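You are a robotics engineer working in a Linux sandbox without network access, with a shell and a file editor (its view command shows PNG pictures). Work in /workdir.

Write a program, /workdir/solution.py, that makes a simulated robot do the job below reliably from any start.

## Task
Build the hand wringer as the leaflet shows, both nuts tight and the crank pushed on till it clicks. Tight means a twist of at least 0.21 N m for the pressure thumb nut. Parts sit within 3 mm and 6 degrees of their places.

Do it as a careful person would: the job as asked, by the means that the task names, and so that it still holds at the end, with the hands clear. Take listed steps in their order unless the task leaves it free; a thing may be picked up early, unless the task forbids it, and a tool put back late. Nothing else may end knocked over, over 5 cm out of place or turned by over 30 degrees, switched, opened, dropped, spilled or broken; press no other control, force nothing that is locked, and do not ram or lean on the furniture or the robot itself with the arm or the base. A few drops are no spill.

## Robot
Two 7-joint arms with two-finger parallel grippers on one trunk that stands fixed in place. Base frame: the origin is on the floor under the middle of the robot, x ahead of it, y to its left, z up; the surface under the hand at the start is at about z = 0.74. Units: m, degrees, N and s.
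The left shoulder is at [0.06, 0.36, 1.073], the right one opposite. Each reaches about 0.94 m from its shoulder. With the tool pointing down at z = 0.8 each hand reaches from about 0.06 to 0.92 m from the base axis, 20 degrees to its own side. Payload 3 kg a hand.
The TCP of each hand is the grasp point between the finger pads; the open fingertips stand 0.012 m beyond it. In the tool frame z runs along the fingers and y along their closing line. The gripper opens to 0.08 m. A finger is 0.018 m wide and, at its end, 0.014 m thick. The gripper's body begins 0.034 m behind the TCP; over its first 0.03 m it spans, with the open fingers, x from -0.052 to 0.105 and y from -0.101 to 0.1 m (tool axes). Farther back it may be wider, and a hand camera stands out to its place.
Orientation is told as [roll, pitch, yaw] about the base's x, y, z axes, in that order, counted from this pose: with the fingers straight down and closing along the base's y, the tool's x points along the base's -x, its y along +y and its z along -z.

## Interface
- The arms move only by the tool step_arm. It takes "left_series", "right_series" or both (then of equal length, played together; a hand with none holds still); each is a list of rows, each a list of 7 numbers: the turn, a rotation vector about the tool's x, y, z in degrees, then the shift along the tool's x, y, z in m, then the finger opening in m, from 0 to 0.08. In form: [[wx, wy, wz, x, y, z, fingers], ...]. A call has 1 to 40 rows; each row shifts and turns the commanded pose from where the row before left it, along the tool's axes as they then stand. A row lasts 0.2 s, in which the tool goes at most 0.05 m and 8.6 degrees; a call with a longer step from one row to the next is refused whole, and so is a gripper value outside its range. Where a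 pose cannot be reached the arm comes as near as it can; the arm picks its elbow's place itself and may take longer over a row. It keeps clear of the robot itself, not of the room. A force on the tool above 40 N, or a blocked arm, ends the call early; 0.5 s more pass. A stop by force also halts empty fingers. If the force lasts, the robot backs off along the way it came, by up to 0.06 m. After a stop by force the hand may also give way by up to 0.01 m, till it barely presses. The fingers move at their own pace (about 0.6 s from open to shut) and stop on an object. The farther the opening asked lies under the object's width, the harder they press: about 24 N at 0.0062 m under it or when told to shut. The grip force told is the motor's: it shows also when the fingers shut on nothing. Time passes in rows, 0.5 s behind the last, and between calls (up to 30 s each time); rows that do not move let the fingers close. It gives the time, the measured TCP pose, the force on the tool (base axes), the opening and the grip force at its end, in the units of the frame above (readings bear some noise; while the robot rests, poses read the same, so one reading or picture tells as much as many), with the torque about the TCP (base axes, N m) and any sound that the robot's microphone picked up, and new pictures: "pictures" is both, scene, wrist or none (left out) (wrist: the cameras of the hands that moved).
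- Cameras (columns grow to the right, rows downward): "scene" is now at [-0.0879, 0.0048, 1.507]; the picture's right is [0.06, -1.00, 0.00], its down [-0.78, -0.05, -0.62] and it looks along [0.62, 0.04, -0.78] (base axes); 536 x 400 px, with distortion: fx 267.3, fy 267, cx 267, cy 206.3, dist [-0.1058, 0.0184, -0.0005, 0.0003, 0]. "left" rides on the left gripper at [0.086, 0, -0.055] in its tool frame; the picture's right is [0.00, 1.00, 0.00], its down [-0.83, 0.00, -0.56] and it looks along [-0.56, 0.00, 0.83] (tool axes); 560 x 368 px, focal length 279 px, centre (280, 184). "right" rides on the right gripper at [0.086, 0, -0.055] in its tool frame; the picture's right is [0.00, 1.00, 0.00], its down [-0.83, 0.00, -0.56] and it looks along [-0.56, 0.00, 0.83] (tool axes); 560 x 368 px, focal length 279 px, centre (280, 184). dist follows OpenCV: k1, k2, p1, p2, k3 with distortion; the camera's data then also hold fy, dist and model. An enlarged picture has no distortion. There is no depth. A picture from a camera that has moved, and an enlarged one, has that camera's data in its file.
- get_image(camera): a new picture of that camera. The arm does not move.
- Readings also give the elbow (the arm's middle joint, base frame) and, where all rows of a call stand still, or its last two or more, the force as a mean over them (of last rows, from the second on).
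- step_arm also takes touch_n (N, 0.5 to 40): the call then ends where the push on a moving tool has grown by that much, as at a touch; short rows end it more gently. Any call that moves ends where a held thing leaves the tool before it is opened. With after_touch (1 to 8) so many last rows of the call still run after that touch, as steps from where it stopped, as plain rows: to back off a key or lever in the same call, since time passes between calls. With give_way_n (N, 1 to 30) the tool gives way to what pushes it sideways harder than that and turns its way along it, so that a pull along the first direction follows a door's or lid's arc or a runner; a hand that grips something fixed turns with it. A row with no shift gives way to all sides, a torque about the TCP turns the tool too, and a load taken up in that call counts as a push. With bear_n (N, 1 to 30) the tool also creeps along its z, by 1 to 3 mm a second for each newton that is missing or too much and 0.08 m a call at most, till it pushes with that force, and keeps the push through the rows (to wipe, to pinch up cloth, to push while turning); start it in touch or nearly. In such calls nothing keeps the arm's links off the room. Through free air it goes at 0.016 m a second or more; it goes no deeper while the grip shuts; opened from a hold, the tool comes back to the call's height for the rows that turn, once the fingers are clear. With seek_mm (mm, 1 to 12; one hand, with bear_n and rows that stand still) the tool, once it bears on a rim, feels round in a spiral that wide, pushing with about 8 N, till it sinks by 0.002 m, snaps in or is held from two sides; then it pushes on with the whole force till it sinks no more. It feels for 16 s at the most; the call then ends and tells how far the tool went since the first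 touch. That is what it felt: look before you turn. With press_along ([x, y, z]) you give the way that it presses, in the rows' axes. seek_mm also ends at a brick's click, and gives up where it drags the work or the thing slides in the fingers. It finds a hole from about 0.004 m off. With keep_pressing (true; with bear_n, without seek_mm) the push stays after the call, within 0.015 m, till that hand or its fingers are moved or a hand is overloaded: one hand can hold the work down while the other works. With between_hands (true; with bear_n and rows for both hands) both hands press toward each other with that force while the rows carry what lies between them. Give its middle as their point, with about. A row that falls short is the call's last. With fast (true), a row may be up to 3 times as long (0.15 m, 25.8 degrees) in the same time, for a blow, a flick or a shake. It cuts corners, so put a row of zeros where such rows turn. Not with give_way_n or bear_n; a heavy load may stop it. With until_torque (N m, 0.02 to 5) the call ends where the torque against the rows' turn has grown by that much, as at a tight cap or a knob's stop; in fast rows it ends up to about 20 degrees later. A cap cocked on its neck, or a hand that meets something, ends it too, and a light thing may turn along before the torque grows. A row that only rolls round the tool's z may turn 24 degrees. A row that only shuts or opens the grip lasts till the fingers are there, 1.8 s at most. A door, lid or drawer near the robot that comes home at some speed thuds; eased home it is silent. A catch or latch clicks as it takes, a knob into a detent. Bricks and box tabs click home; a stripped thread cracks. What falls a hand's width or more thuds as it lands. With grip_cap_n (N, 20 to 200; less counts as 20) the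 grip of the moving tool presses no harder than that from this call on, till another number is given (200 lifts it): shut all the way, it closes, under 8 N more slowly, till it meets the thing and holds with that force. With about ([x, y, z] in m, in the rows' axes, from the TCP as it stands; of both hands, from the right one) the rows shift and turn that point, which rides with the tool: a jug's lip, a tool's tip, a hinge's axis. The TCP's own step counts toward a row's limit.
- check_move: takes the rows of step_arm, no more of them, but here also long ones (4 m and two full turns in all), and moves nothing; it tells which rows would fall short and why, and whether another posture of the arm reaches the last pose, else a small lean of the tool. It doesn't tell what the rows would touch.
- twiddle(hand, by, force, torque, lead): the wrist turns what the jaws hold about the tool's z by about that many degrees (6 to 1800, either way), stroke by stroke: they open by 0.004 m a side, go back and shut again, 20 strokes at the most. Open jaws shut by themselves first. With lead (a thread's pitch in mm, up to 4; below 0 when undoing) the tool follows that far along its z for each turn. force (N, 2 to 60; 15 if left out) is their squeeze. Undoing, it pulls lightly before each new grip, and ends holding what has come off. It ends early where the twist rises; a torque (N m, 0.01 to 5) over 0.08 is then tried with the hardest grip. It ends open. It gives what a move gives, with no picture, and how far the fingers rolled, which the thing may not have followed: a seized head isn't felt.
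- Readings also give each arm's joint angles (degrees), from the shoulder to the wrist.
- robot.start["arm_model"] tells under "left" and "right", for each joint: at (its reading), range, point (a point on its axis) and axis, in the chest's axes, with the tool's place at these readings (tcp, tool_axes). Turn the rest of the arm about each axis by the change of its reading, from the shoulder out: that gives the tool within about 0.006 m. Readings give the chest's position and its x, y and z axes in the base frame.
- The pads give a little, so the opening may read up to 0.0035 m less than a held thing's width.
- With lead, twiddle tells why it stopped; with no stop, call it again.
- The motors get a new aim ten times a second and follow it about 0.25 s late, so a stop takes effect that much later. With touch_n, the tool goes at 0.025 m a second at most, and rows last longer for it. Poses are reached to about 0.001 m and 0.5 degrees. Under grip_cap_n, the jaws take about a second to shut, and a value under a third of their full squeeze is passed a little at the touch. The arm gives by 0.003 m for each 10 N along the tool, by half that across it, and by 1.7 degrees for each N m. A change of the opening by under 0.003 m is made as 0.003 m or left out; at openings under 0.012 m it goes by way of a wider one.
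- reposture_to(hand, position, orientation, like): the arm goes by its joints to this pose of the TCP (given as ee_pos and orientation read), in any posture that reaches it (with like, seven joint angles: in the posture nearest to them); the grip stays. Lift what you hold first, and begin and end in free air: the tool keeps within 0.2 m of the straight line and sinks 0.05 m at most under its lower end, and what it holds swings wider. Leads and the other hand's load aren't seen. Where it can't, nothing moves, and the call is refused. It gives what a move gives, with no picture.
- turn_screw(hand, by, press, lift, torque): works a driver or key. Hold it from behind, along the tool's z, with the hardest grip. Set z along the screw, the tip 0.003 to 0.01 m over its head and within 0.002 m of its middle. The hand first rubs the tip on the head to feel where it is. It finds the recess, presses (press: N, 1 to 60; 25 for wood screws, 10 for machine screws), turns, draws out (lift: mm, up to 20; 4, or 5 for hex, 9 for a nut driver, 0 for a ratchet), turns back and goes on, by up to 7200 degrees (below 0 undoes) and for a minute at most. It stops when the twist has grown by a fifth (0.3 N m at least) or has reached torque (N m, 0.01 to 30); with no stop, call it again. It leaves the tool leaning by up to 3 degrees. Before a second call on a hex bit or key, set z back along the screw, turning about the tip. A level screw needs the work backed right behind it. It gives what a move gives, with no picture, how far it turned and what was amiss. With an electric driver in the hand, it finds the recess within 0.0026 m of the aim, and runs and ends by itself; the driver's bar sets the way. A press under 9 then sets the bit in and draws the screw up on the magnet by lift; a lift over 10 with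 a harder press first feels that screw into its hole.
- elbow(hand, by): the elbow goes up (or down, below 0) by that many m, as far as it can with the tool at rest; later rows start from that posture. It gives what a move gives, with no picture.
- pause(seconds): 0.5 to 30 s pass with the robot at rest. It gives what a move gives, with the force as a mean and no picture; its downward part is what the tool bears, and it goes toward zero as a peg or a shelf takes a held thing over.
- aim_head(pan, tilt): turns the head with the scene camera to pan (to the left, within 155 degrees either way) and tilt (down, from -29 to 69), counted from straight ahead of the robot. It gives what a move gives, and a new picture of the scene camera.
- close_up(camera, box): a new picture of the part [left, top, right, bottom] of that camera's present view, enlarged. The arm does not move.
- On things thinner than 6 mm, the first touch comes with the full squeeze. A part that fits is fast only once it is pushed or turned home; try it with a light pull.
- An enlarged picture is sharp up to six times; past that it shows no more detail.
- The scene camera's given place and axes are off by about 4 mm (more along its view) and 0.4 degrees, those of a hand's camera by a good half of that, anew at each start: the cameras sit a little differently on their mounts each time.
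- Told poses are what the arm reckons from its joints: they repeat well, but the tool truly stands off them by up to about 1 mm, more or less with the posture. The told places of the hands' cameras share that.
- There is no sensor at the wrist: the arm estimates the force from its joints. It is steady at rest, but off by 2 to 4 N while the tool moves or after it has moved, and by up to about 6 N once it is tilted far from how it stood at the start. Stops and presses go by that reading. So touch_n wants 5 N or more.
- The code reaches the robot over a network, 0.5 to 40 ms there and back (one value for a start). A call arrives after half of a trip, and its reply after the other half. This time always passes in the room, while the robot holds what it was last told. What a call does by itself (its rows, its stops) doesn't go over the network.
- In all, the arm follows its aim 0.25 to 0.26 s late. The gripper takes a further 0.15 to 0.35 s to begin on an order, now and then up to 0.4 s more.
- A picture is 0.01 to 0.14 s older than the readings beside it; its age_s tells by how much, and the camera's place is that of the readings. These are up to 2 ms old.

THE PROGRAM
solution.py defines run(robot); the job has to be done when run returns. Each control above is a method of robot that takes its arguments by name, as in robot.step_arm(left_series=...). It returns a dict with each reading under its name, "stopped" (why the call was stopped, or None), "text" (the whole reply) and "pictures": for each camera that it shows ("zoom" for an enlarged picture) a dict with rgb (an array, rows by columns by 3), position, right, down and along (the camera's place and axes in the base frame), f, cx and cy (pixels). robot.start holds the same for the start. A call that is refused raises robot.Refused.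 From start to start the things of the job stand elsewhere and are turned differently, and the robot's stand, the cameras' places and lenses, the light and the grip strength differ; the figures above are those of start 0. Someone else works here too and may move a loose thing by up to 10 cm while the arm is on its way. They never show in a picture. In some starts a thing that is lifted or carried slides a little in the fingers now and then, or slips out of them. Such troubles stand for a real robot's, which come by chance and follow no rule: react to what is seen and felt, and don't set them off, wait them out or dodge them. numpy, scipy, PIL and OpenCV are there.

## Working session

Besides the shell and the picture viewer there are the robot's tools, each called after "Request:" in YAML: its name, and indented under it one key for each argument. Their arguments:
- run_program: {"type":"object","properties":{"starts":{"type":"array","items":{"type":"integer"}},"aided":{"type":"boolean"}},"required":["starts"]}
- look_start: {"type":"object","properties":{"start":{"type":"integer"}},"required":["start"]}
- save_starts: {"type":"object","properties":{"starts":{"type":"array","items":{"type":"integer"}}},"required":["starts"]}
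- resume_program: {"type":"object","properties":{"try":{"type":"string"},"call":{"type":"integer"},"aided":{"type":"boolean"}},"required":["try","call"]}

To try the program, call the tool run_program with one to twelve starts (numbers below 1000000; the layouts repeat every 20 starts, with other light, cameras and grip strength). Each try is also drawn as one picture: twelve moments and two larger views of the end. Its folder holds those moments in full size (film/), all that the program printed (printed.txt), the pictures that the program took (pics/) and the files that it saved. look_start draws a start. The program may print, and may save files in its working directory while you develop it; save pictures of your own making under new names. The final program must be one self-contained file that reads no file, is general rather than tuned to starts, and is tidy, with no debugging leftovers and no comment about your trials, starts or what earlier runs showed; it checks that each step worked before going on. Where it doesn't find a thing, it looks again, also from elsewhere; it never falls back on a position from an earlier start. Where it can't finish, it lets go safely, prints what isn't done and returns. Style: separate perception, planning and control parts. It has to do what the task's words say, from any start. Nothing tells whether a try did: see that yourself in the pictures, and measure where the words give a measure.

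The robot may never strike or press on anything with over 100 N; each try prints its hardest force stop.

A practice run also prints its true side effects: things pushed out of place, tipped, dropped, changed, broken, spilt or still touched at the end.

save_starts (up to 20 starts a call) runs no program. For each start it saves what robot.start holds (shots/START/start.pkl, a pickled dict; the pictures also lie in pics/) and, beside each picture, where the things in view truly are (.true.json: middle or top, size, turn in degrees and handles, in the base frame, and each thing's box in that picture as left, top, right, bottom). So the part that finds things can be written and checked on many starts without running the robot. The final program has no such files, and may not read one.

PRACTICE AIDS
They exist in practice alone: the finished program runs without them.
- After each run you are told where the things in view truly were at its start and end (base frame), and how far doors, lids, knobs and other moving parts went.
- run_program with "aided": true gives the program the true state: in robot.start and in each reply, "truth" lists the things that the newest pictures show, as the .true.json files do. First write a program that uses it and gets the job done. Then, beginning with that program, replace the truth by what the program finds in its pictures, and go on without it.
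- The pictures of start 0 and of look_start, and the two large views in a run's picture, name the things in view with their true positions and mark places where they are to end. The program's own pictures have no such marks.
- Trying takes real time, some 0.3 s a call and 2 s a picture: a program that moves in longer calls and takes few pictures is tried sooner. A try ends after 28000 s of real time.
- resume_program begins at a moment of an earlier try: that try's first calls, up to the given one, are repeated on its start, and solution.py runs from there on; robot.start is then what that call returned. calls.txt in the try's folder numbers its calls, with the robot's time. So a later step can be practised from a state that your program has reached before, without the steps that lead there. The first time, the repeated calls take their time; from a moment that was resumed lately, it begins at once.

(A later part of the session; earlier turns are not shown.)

View /tmp/a.png

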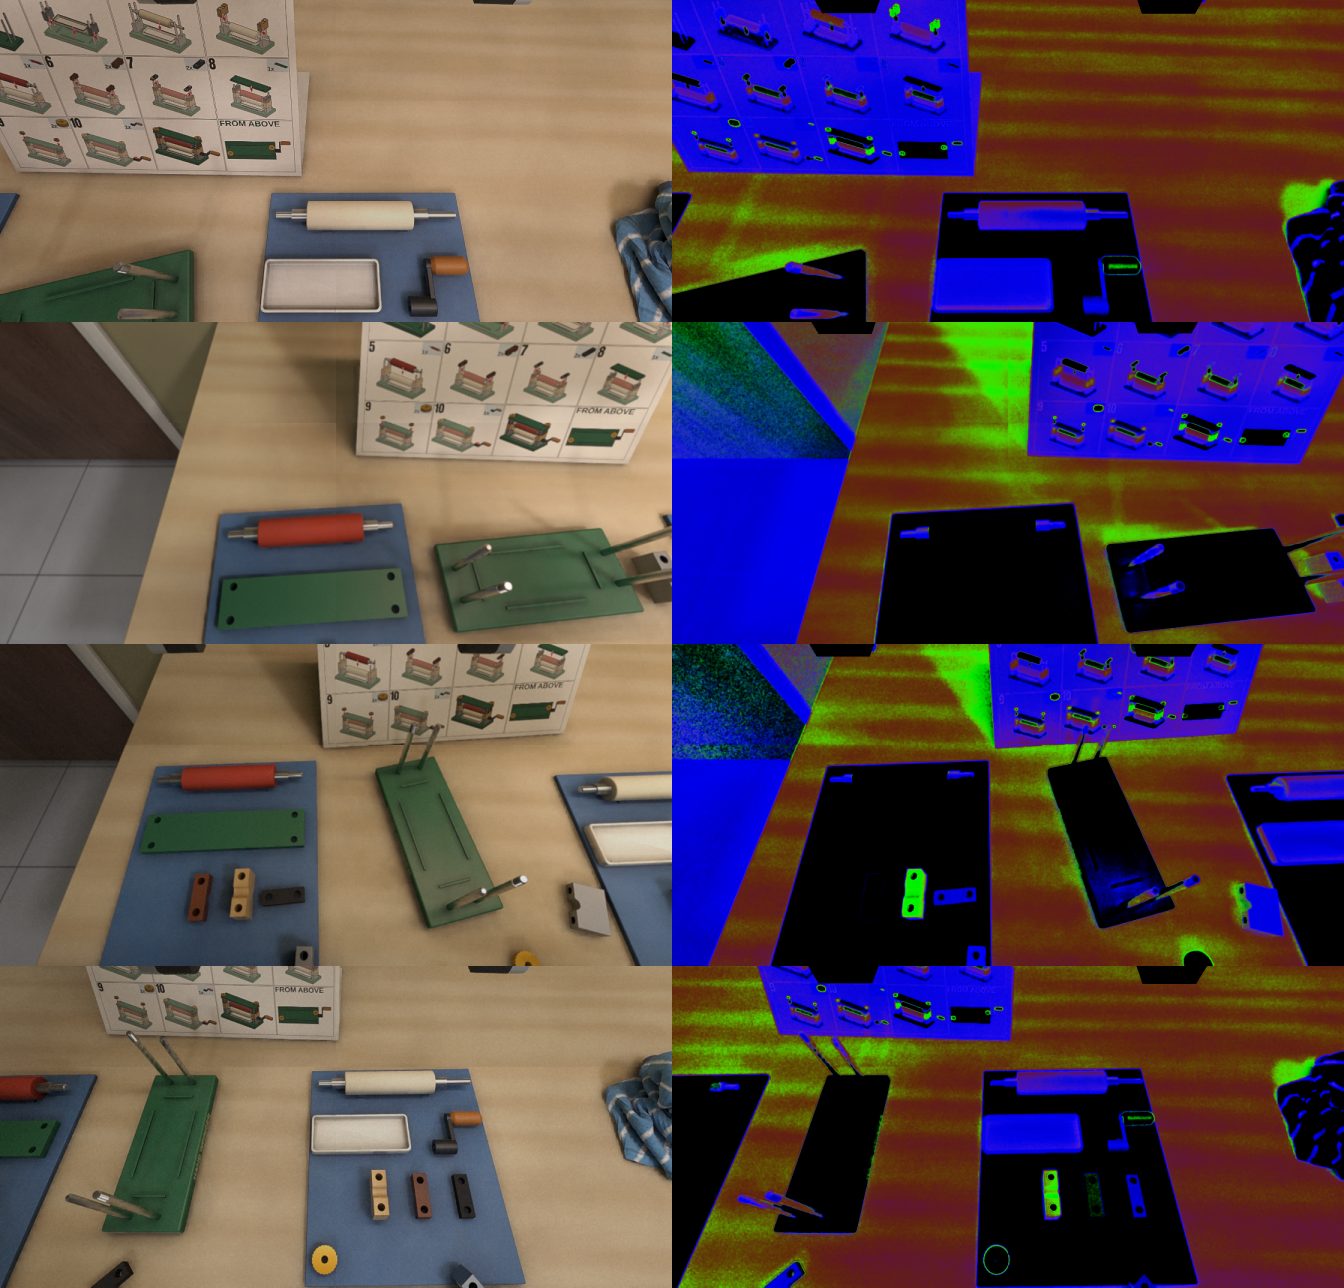

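```bash
cd /workdir && wc -l src/*.py && cat src/00_geometry.py src/10_models.py
```

```text
  174 src/00_geometry.py
  271 src/10_models.py
  242 src/20_vision.py
  155 src/30_finding.py
  286 src/40_planning.py
   94 src/50_control.py
 1222 total
"""Builds the hand wringer of the leaflet with a two-armed robot.

Sections: geometry, models, perception, planning, control, the job.
A pose is a 4x4 matrix in the base frame; lengths are in m unless a table says mm.
"""
import heapq
import itertools
from dataclasses import dataclass, field, replace
from functools import cache, cached_property

import cv2
import numpy as np
from scipy.optimize import least_squares
from scipy.spatial import cKDTree
from scipy.spatial.transform import Rotation

cv2.setNumThreads(1)

# ---------------------------------------------------------------- geometry

MM = 1e-3
X, Y, Z = np.eye(3)


def shift(vector):
    pose = np.eye(4)
    pose[:3, 3] = vector
    return pose


def turn(axis, degrees):
    pose = np.eye(4)
    pose[:3, :3] = cv2.Rodrigues(np.radians(degrees) * np.asarray(axis, float))[0]
    return pose


def at_mm(x=0.0, y=0.0, z=0.0):
    return shift(np.array([x, y, z]) * MM)


def inverse(pose):
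    result = np.eye(4)
    result[:3, :3] = pose[:3, :3].T
    result[:3, 3] = -pose[:3, 3] @ pose[:3, :3]
    return result


def apply(pose, points):
    return points @ pose[:3, :3].T + pose[:3, 3]


def unit(vectors):
    return vectors / (np.linalg.norm(vectors, axis=-1, keepdims=True) + 1e-12)


def moved_to(pose, position):
    result = pose.copy()
    result[:3, 3] = position
    return result


def turned(pose, axis, degrees):
    """The pose turned about its own origin, round an axis given in the base frame."""
    return moved_to(turn(axis, degrees) @ pose, pose[:3, 3])


def nudged(pose, step):
    """The pose after a step (shift, rotation vector) along the base axes."""
    return shift(step[:3]) @ turned(pose, step[3:], np.degrees(1.0))


def difference(pose, reference):
    """The step that takes reference to pose."""
    rotation = Rotation.from_matrix(pose[:3, :3] @ reference[:3, :3].T)
    return np.r_[pose[:3, 3] - reference[:3, 3], rotation.as_rotvec()]


def distance(pose, other):
    return float(np.linalg.norm(pose[:3, 3] - other[:3, 3]))


def angle(pose, other):
    cosine = (np.sum(pose[:3, :3] * other[:3, :3]) - 1) / 2
    return float(np.degrees(np.arccos(np.clip(cosine, -1, 1))))


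def heading(vector):
    return float(np.degrees(np.arctan2(vector[1], vector[0])))


def steps(low, high, step):
    """Evenly spaced values from low to high, no farther apart than step."""
    return np.linspace(low, high, int(np.ceil((high - low) / step - 1e-9)) + 1)


def grid(*axes):
    return np.stack(np.meshgrid(*axes, indexing="ij"), -1).reshape(-1, len(axes))


def thinned(array, count):
    return array[np.linspace(0, len(array) - 1, min(count, len(array))).astype(int)]


@dataclass(eq=False)
class Solid:
    """A box, or (round) a cylinder along its own z."""
    pose: np.ndarray
    half: np.ndarray
    round: bool = False

    def placed(self, pose):
        return Solid(pose @ self.pose, self.half, self.round)

    def local(self, points):
        return (points - self.pose[:3, 3]) @ self.pose[:3, :3]

    def gap(self, points):
        """Signed distance of the points from the surface."""
        local = self.local(points)
        over = np.abs(local) - self.half
        if self.round:
            over = np.stack([np.hypot(local[:, 0], local[:, 1]) - self.half[0], over[:, 2]], 1)
        return np.linalg.norm(np.maximum(over, 0), axis=1) + np.minimum(over.max(1), 0)

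    def hides(self, points, eye, grown=-0.3 * MM):
        """Whether the solid lies between each point and the eye."""
        start, half = self.local(points), self.half + grown
        way = self.local(eye) - start + 1e-12
        low, high = (-half - start) / way, (half - start) / way
        enter, leave = np.minimum(low, high).max(1), np.maximum(low, high).min(1)
        if self.round:
            a = np.sum(way[:, :2] ** 2, 1)
            b = np.sum(way[:, :2] * start[:, :2], 1)
            square = b * b - a * (np.sum(start[:, :2] ** 2, 1) - half[0] ** 2)
            root = np.sqrt(np.maximum(square, 0))
            enter, leave = np.maximum(enter, (-b - root) / a), np.minimum(leave, (-b + root) / a)
        return np.maximum(enter, 0) < np.minimum(leave, 1)

    def surface(self, spacing):
        """Points spread over the surface."""
        if self.round:
            around = steps(0, 2 * np.pi, min(spacing / self.half[0], np.pi / 4))[1:]
            turns, heights = grid(around, steps(-self.half[2], self.half[2], spacing)).T
            points = np.c_[self.half[0] * np.cos(turns), self.half[0] * np.sin(turns), heights]
        else:
            points = grid(*[steps(-h, h, spacing) for h in self.half])
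            points = points[(np.abs(points) > self.half - 1e-9).any(1)]
        return apply(self.pose, points)

    def flanks(self, eye, spacing):
        """Points and tangents on the two lines that outline a cylinder seen from the eye."""
        seen, radius = self.local(eye), self.half[0]
        spread = np.arccos(min(1.0, radius / (np.hypot(seen[0], seen[1]) + 1e-9)))
        count = max(1, round(2 * self.half[2] / spacing))
        turns, heights = grid(np.arctan2(seen[1], seen[0]) + np.array([-spread, spread]),
                              ((np.arange(count) + 0.5) / count * 2 - 1) * self.half[2]).T
        points = np.c_[radius * np.cos(turns), radius * np.sin(turns), heights]
        return np.c_[apply(self.pose, points), np.tile(self.pose[:3, 2], (len(points), 1))]


def box(x, y, z):
    """A box from its ranges in mm."""
    ranges = np.array([x, y, z], float) * MM
    return Solid(shift(ranges.mean(1)), np.abs(ranges[:, 1] - ranges[:, 0]) / 2)


def cylinder(start, end, radius):
    """A cylinder between two points, in mm."""
    start, end = np.array(start, float) * MM, np.array(end, float) * MM
    pose = shift((start + end) / 2)
    pose[:3, :3] = Rotation.align_vectors([unit(end - start)], [Z])[0].as_matrix()
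    return Solid(pose, np.array([radius * MM, radius * MM, np.linalg.norm(end - start) / 2]), True)


# ---------------------------------------------------------------- models (tables in mm)

TABLE_Z = 0.74
BOARD_THICKNESS = 9 * MM
BED_TOP = 20
ROD_X, ROD_Y, TALL_ROD, SHORT_ROD = 98, 18, 149, 136
HOLE = 4.7
DRIVE_AXIS = 57.5
CRANK_THROW = 43
THREAD_PITCH = 1.25

# Colours are (log r/g, log g/b, log brightness) relative to the wood: mean, then spread.
WOOD = ((0.0, 0.0, 0.0), (0.04, 0.065, 0.35))
BLUE = ((-0.5, -0.58, -0.5), (0.17, 0.14, 0.5))
GREEN = ((-0.65, 0.11, -0.75), (0.25, 0.14, 0.6))
GREY = ((-0.08, -0.16, -0.4), (0.07, 0.08, 0.5))
TAN = ((0.07, 0.14, -0.1), (0.07, 0.1, 0.45))
BROWN = ((0.37, 0.06, -0.9), (0.15, 0.15, 0.5))
BLACK = ((-0.09, -0.19, -1.45), (0.1, 0.11, 0.45))
BRASS = ((0.2, 0.95, -0.7), (0.13, 0.3, 0.7))
RED = ((0.8, 0.08, -0.75), (0.2, 0.15, 0.5))
WHITE = ((-0.09, -0.17, 0.25), (0.06, 0.07, 0.3))
CREAM = ((-0.08, -0.09, 0.2), (0.06, 0.06, 0.35))
ORANGE = ((0.34, 0.36, -0.4), (0.12, 0.17, 0.5))
PAPER = ((-0.07, -0.14, 0.1), (0.06, 0.07, 0.35))


def polyline(corners, spacing):
    """Points and tangents along the corners."""
    corners = np.array(corners, float)
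    along = np.r_[0, np.cumsum(np.linalg.norm(np.diff(corners, axis=0), axis=1))]
    marks = steps(0, along[-1], spacing)
    points = np.stack([np.interp(marks, along, column) for column in corners.T], 1)
    return np.c_[(points[1:] + points[:-1]) / 2 * MM, unit(np.diff(points, axis=0))]


def arc(centre, first, second, radius, spacing, span=360):
    """Points and tangents on a circle that sets out from axis first toward axis second."""
    count = max(6, round(np.radians(span) * radius / spacing))
    turns = np.radians(span) * (np.arange(count)[:, None] + 0.5) / count
    points = np.array(centre) + radius * (np.cos(turns) * first + np.sin(turns) * second)
    return np.c_[points * MM, np.cos(turns) * second - np.sin(turns) * first]


def box_edges(x, y, z, spacing):
    corners = grid(x, y, z)
    return [polyline([a, b], spacing) for a, b in itertools.combinations(corners, 2) if np.sum(a != b) == 1]


@dataclass(eq=False)
class Shape:
    """A kind of thing. Its first solid is the one that bears its colour."""
    name: str
    colour: tuple
    solids: list
    edges: list
    spacing: float
    rests: list = field(default_factory=lambda: [np.eye(4)])
    twins: list = field(default_factory=lambda: [np.eye(4), turn(Z, 180)])
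    axis: np.ndarray = None
    stand: float = 0.0

    def __post_init__(self):
        self.edges = np.vstack(self.edges)
        self.points = np.vstack([solid.surface(max(6, 2 * self.spacing) * MM) for solid in self.solids])
        self.size = float(np.ptp(self.points, axis=0).max())
        self.hull = self.solids[0].surface(self.size / 3)

    def resting(self, rest, yaw, x, y, level):
        """The pose in which it lies on a level surface."""
        pose = turn(Z, yaw) @ rest
        return moved_to(pose, [x, y, level + self.stand - apply(pose, self.points)[:, 2].min()])

    def outline(self, pose, eye):
        """Points and tangents of the edges that show from the eye."""
        seen_from = apply(inverse(pose), eye)
        edges = np.vstack([self.edges] + [s.flanks(seen_from, self.spacing * MM) for s in self.solids if s.round])
        for solid in self.solids:
            edges = edges[~solid.hides(edges[:, :3], seen_from)]
        return apply(pose, edges[:, :3]), edges[:, 3:] @ pose[:3, :3].T

    def nearest_twin(self, pose, reference):
        """Of the poses in which it looks the same, the one turned least from the reference."""
        poses = [pose @ twin for twin in self.twins]
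        if self.axis is not None:
            poses = [p @ turn(self.axis, np.degrees(difference(inverse(p) @ reference, np.eye(4))[3:] @ self.axis))
                     for p in poses]
        return min(poses, key=lambda p: angle(p, reference))

    @cached_property
    def attitudes(self):
        """All the different ways of lying on the table: pairs of a rest and a yaw."""
        step = 12 if self.size < 0.1 else 5
        result = []
        for rest in self.rests:
            span = next(yaw for yaw in (step, 180, 360) if self.looks_alike(turn(Z, yaw) @ rest, rest))
            result += [(rest, yaw) for yaw in range(0, span, step)]
        return result

    def equivalents(self, pose):
        """Poses in which it looks the same, a round thing spun in steps from where its y axis is level."""
        poses = [pose @ twin for twin in self.twins]
        if self.axis is None:
            return poses
        return [p @ turn(self.axis, heading([p[2, :3] @ np.cross(self.axis, Y), -p[2, 1]]) + spin)
                for p in poses for spin in range(0, 360, 15)]

    def upright(self, pose):
        return max(twin[2, 2] for twin in self.equivalents(pose)) > 0.8

    def looks_alike(self, pose, other, within=1.0):
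        return angle(self.nearest_twin(pose, other), other) < within


FLIPS = [np.eye(4), turn(Z, 180), turn(X, 180), turn(Y, 180)]


def make_block(name, colour, height, grooves):
    """A block with x across its thickness; grooves lists its grooved faces (+1 top, -1 bottom)."""
    top, edges = height / 2, []
    for face in (-1, 1):
        z, gap = face * top, 6 if face in grooves else 0
        for side in (-1, 1):
            edges += [polyline([(-9, side * 27, z), (9, side * 27, z)], 1.5),
                      polyline([(face * 9, side * 27, -top), (face * 9, side * 27, top)], 1.5),
                      arc((0, side * ROD_Y, z), X, Y, HOLE, 1.2)]
            edges += [polyline([(x, side * gap, z), (x, side * 27, z)], 1.5) for x in (-9, 9)]
            if gap:
                edges += [polyline([(-9, side * gap, z), (9, side * gap, z)], 3),
                          arc((side * 9, 0, z), Y, -face * Z, 6, 1.5, 180)]
    either_way_up = len(grooves) != 1
    rests = [np.eye(4), turn(Y, 90), turn(X, 90)] + ([] if either_way_up else [turn(X, 180)])
    return Shape(name, colour, [box((-9, 9), (-27, 27), (-top, top))], edges, 1.5, rests,
                 FLIPS if either_way_up else FLIPS[:2])


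def make_roller(name, colour, long_end):
    """A roller along x, its longer shaft toward +x."""
    solids = [cylinder((-66, 0, 0), (66, 0, 0), 18)]
    edges = []
    for side, end in ((-1, 109), (1, long_end)):
        solids += [cylinder((side * 66, 0, 0), (side * 88, 0, 0), 8),
                   cylinder((side * 88, 0, 0), (side * (end - 0.5), 0, 0), 4.9)]
        edges += [arc((side * x, 0, 0), Y, Z, r, 1.0) for x, r in ((67.8, 16.8), (88, 7.9), (end - 0.2, 4.2))]
    return Shape(name, colour, solids, edges, 3, twins=FLIPS[:2 if long_end == 109 else 1], axis=X)


def make_bed():
    """The bed, with its origin on the table under its middle and the tall rods at (+, +) and (-, -)."""
    slab = (-114.6, 114.6), (-49.6, 49.6), (4.8, 19.1)
    solids, edges = [box(*slab)], box_edges(*slab, 3)
    for x, y in grid((-ROD_X, ROD_X), (-ROD_Y, ROD_Y)):
        top, tip, taper = (TALL_ROD, 3, 1) if x * y > 0 else (SHORT_ROD, 2, 5)
        solids.append(cylinder((x, y, BED_TOP), (x, y, top - taper), 3.9))
        edges.append(arc((x, y, top + 0.2), X, Y, tip, 1.0))
    return Shape("bed", GREEN, solids, edges, 3, stand=4.8 * MM)


def make_tray():
    edges = []
    for side in (-1, 1):
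        for inset, z in ((0.2, 7.3), (0.2, -4.5)):
            edges += [polyline([(-63, side * (28 - inset), z), (63, side * (28 - inset), z)], 3),
                      polyline([(side * (70 - inset), -21, z), (side * (70 - inset), 21, z)], 1.0)]
    return Shape("drip tray", WHITE, [box((-69.8, 69.8), (-27.8, 27.8), (-4.5, 7.3))], edges, 3, stand=3 * MM)


def make_bar():
    slab = (-111.8, 111.8), (-26.9, 26.9), (-5.9, 5.9)
    holes = [arc(centre, X, Y, HOLE, 1.0) for centre in grid((-ROD_X, ROD_X), (-ROD_Y, ROD_Y), (-6, 6))]
    return Shape("top bar", GREEN, [box(*slab)], box_edges(*slab, 3) + holes, 3, twins=FLIPS)


def make_nut():
    """A knurled disc with a boss under it."""
    solids = [cylinder((0, 0, -3), (0, 0, 7), 14.9), cylinder((0, 0, -7), (0, 0, -3), 8)]
    edges = [arc((0, 0, z), X, Y, r, gap) for r, z, gap in
             ((4.3, 7, 0.5), (14.9, 7, 1), (14.9, -3, 1), (8, -7, 1), (4.3, -7, 0.5))]
    return Shape("thumb nut", BRASS, solids, edges, 1.0, [np.eye(4), turn(X, 90), turn(X, 180)], [np.eye(4)], Z)


def make_crank():
    """The crank, with its origin in the middle of the handle and the hub's mouth toward -x."""
    hub = -CRANK_THROW
    solids = [cylinder((-18.5, 0, 0), (18.5, 0, 0), 10.5), cylinder((-53.5, hub, 0), (-23.9, hub, 0), 10.4),
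              box((-29.3, -23.9), (hub, 0), (-6.5, 6.5)), cylinder((-29.3, 0, 0), (-23.9, 0, 0), 8)]
    edges = [arc((x, y, 0), Y, Z, r, 1.2) for x, y, r in
             ((-53.5, hub, 10.4), (-53.5, hub, 5.4), (-23.9, hub, 10.4), (-29.3, 0, 8), (-18.5, 0, 10.5), (18.5, 0, 10.5))]
    edges += [polyline([(x, hub + 9, z), (x, -6, z)], 1.5) for x, z in grid((-29.3, -23.9), (-6.5, 6.5))]
    return Shape("crank", ORANGE, solids, edges, 1.5, [np.eye(4), turn(X, 180)], [np.eye(4)])


def make_leaflet():
    """The leaning card, its origin at the middle of its foot; it faces -x."""
    lean, ranges = turn(Y, 32), ((0, 2), (-211, 211), (0, 322))
    edges = np.vstack(box_edges(*ranges, 5))
    edges = np.c_[apply(lean, edges[:, :3]), edges[:, 3:] @ lean[:3, :3].T]
    return Shape("leaflet", PAPER, [box(*ranges).placed(lean)], [edges], 5, twins=[np.eye(4)])


BED, TRAY, BAR, NUT, CRANK = make_bed(), make_tray(), make_bar(), make_nut(), make_crank()
LEAFLET = make_leaflet()
LOWER = make_block("lower bearing block", GREY, 38, (1,))
MIDDLE = make_block("middle bearing block", TAN, 36, (-1, 1))
UPPER = make_block("top bearing block", BROWN, 18, (-1,))
BUFFER = make_block("rubber buffer", BLACK, 12, ())
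DRIVE_ROLLER = make_roller("cream drive roller", CREAM, 125)
TOP_ROLLER = make_roller("red top roller", RED, 109)
BLOCKS = (LOWER, MIDDLE, UPPER, BUFFER)
ROLLERS = (DRIVE_ROLLER, TOP_ROLLER)
KIT = {BED: 1, BAR: 1, TOP_ROLLER: 1, NUT: 2, CRANK: 1, UPPER: 2, BUFFER: 2, TRAY: 1, DRIVE_ROLLER: 1, MIDDLE: 2, LOWER: 2}

# The hand in its tool frame.
HAND_BODY = [box((-21, 21), (-102, 102), (-52, -34)), box((-26, 30), (-104, 104), (-106, -52)),
             box((-52, -26), (-45, 45), (-94, -54)), box((72, 112), (-15, 15), (-88, -48)),
             box((30, 72), (-7, 7), (-100, -70)), box((-25, 25), (-95, 95), (-165, -106)),
             cylinder((0, 0, -165), (0, 0, -106), 45), cylinder((0, 0, -300), (0, 0, -165), 55)]


def fingers(opening):
    inner = opening / MM / 2
    return [box((-half, half), (side * (inner + near), side * (inner + far)), z) for side in (-1, 1)
            for half, near, far, z in ((9, 0, 14.5, (-6, 12)), (10, 3, 19, (-16, -6)), (11, 10, 26, (-34, -16)))]


@dataclass(eq=False)
class Thing:
    """One thing on the table, where it was last seen."""
    shape: Shape
    pose: np.ndarray
    quality: float = 0.0
    fitted: bool = False

    def solids(self):
        return [solid.placed(self.pose) for solid in self.shape.solids]

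    def points(self):
        return apply(self.pose, self.shape.points)


@dataclass(eq=False)
class Seat:
    """A part's place in the bed's frame. It goes in against the way out, from lead (m) away."""
    shape: Shape
    pose: np.ndarray
    lead: float
    way_out: np.ndarray = field(default_factory=lambda: Z)

    def poses(self, bed):
        if self.shape is CRANK:
            hub = at_mm(y=-CRANK_THROW)
            return [bed @ self.pose @ hub @ turn(X, spin) @ inverse(hub) for spin in (0, 180)]
        return self.shape.equivalents(bed @ self.pose)


def make_seats():
    """The seats in the leaflet's order; the crank's end of the bed is +x."""
    def blocks(shape, bottom):
        height = shape.solids[0].half[2] / MM
        return [Seat(shape, at_mm(end * ROD_X, 0, bottom + height), (TALL_ROD - bottom) * MM) for end in (-1, 1)]

    def long_part(shape, height, lead):
        return [Seat(shape, at_mm(z=height), lead * MM)]

    return (blocks(LOWER, BED_TOP) + long_part(TRAY, BED_TOP + 7.5, 4) + long_part(DRIVE_ROLLER, DRIVE_AXIS, 9)
            + blocks(MIDDLE, 58) + long_part(TOP_ROLLER, 93.5, 9) + blocks(UPPER, 94) + blocks(BUFFER, 112)
            + long_part(BAR, 130, TALL_ROD - 124)
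            + [Seat(NUT, at_mm(end * ROD_X, end * ROD_Y, 143), (TALL_ROD - 136) * MM) for end in (-1, 1)]
            + [Seat(CRANK, at_mm(108 + 53.5, CRANK_THROW, DRIVE_AXIS), 17 * MM, X)])
```

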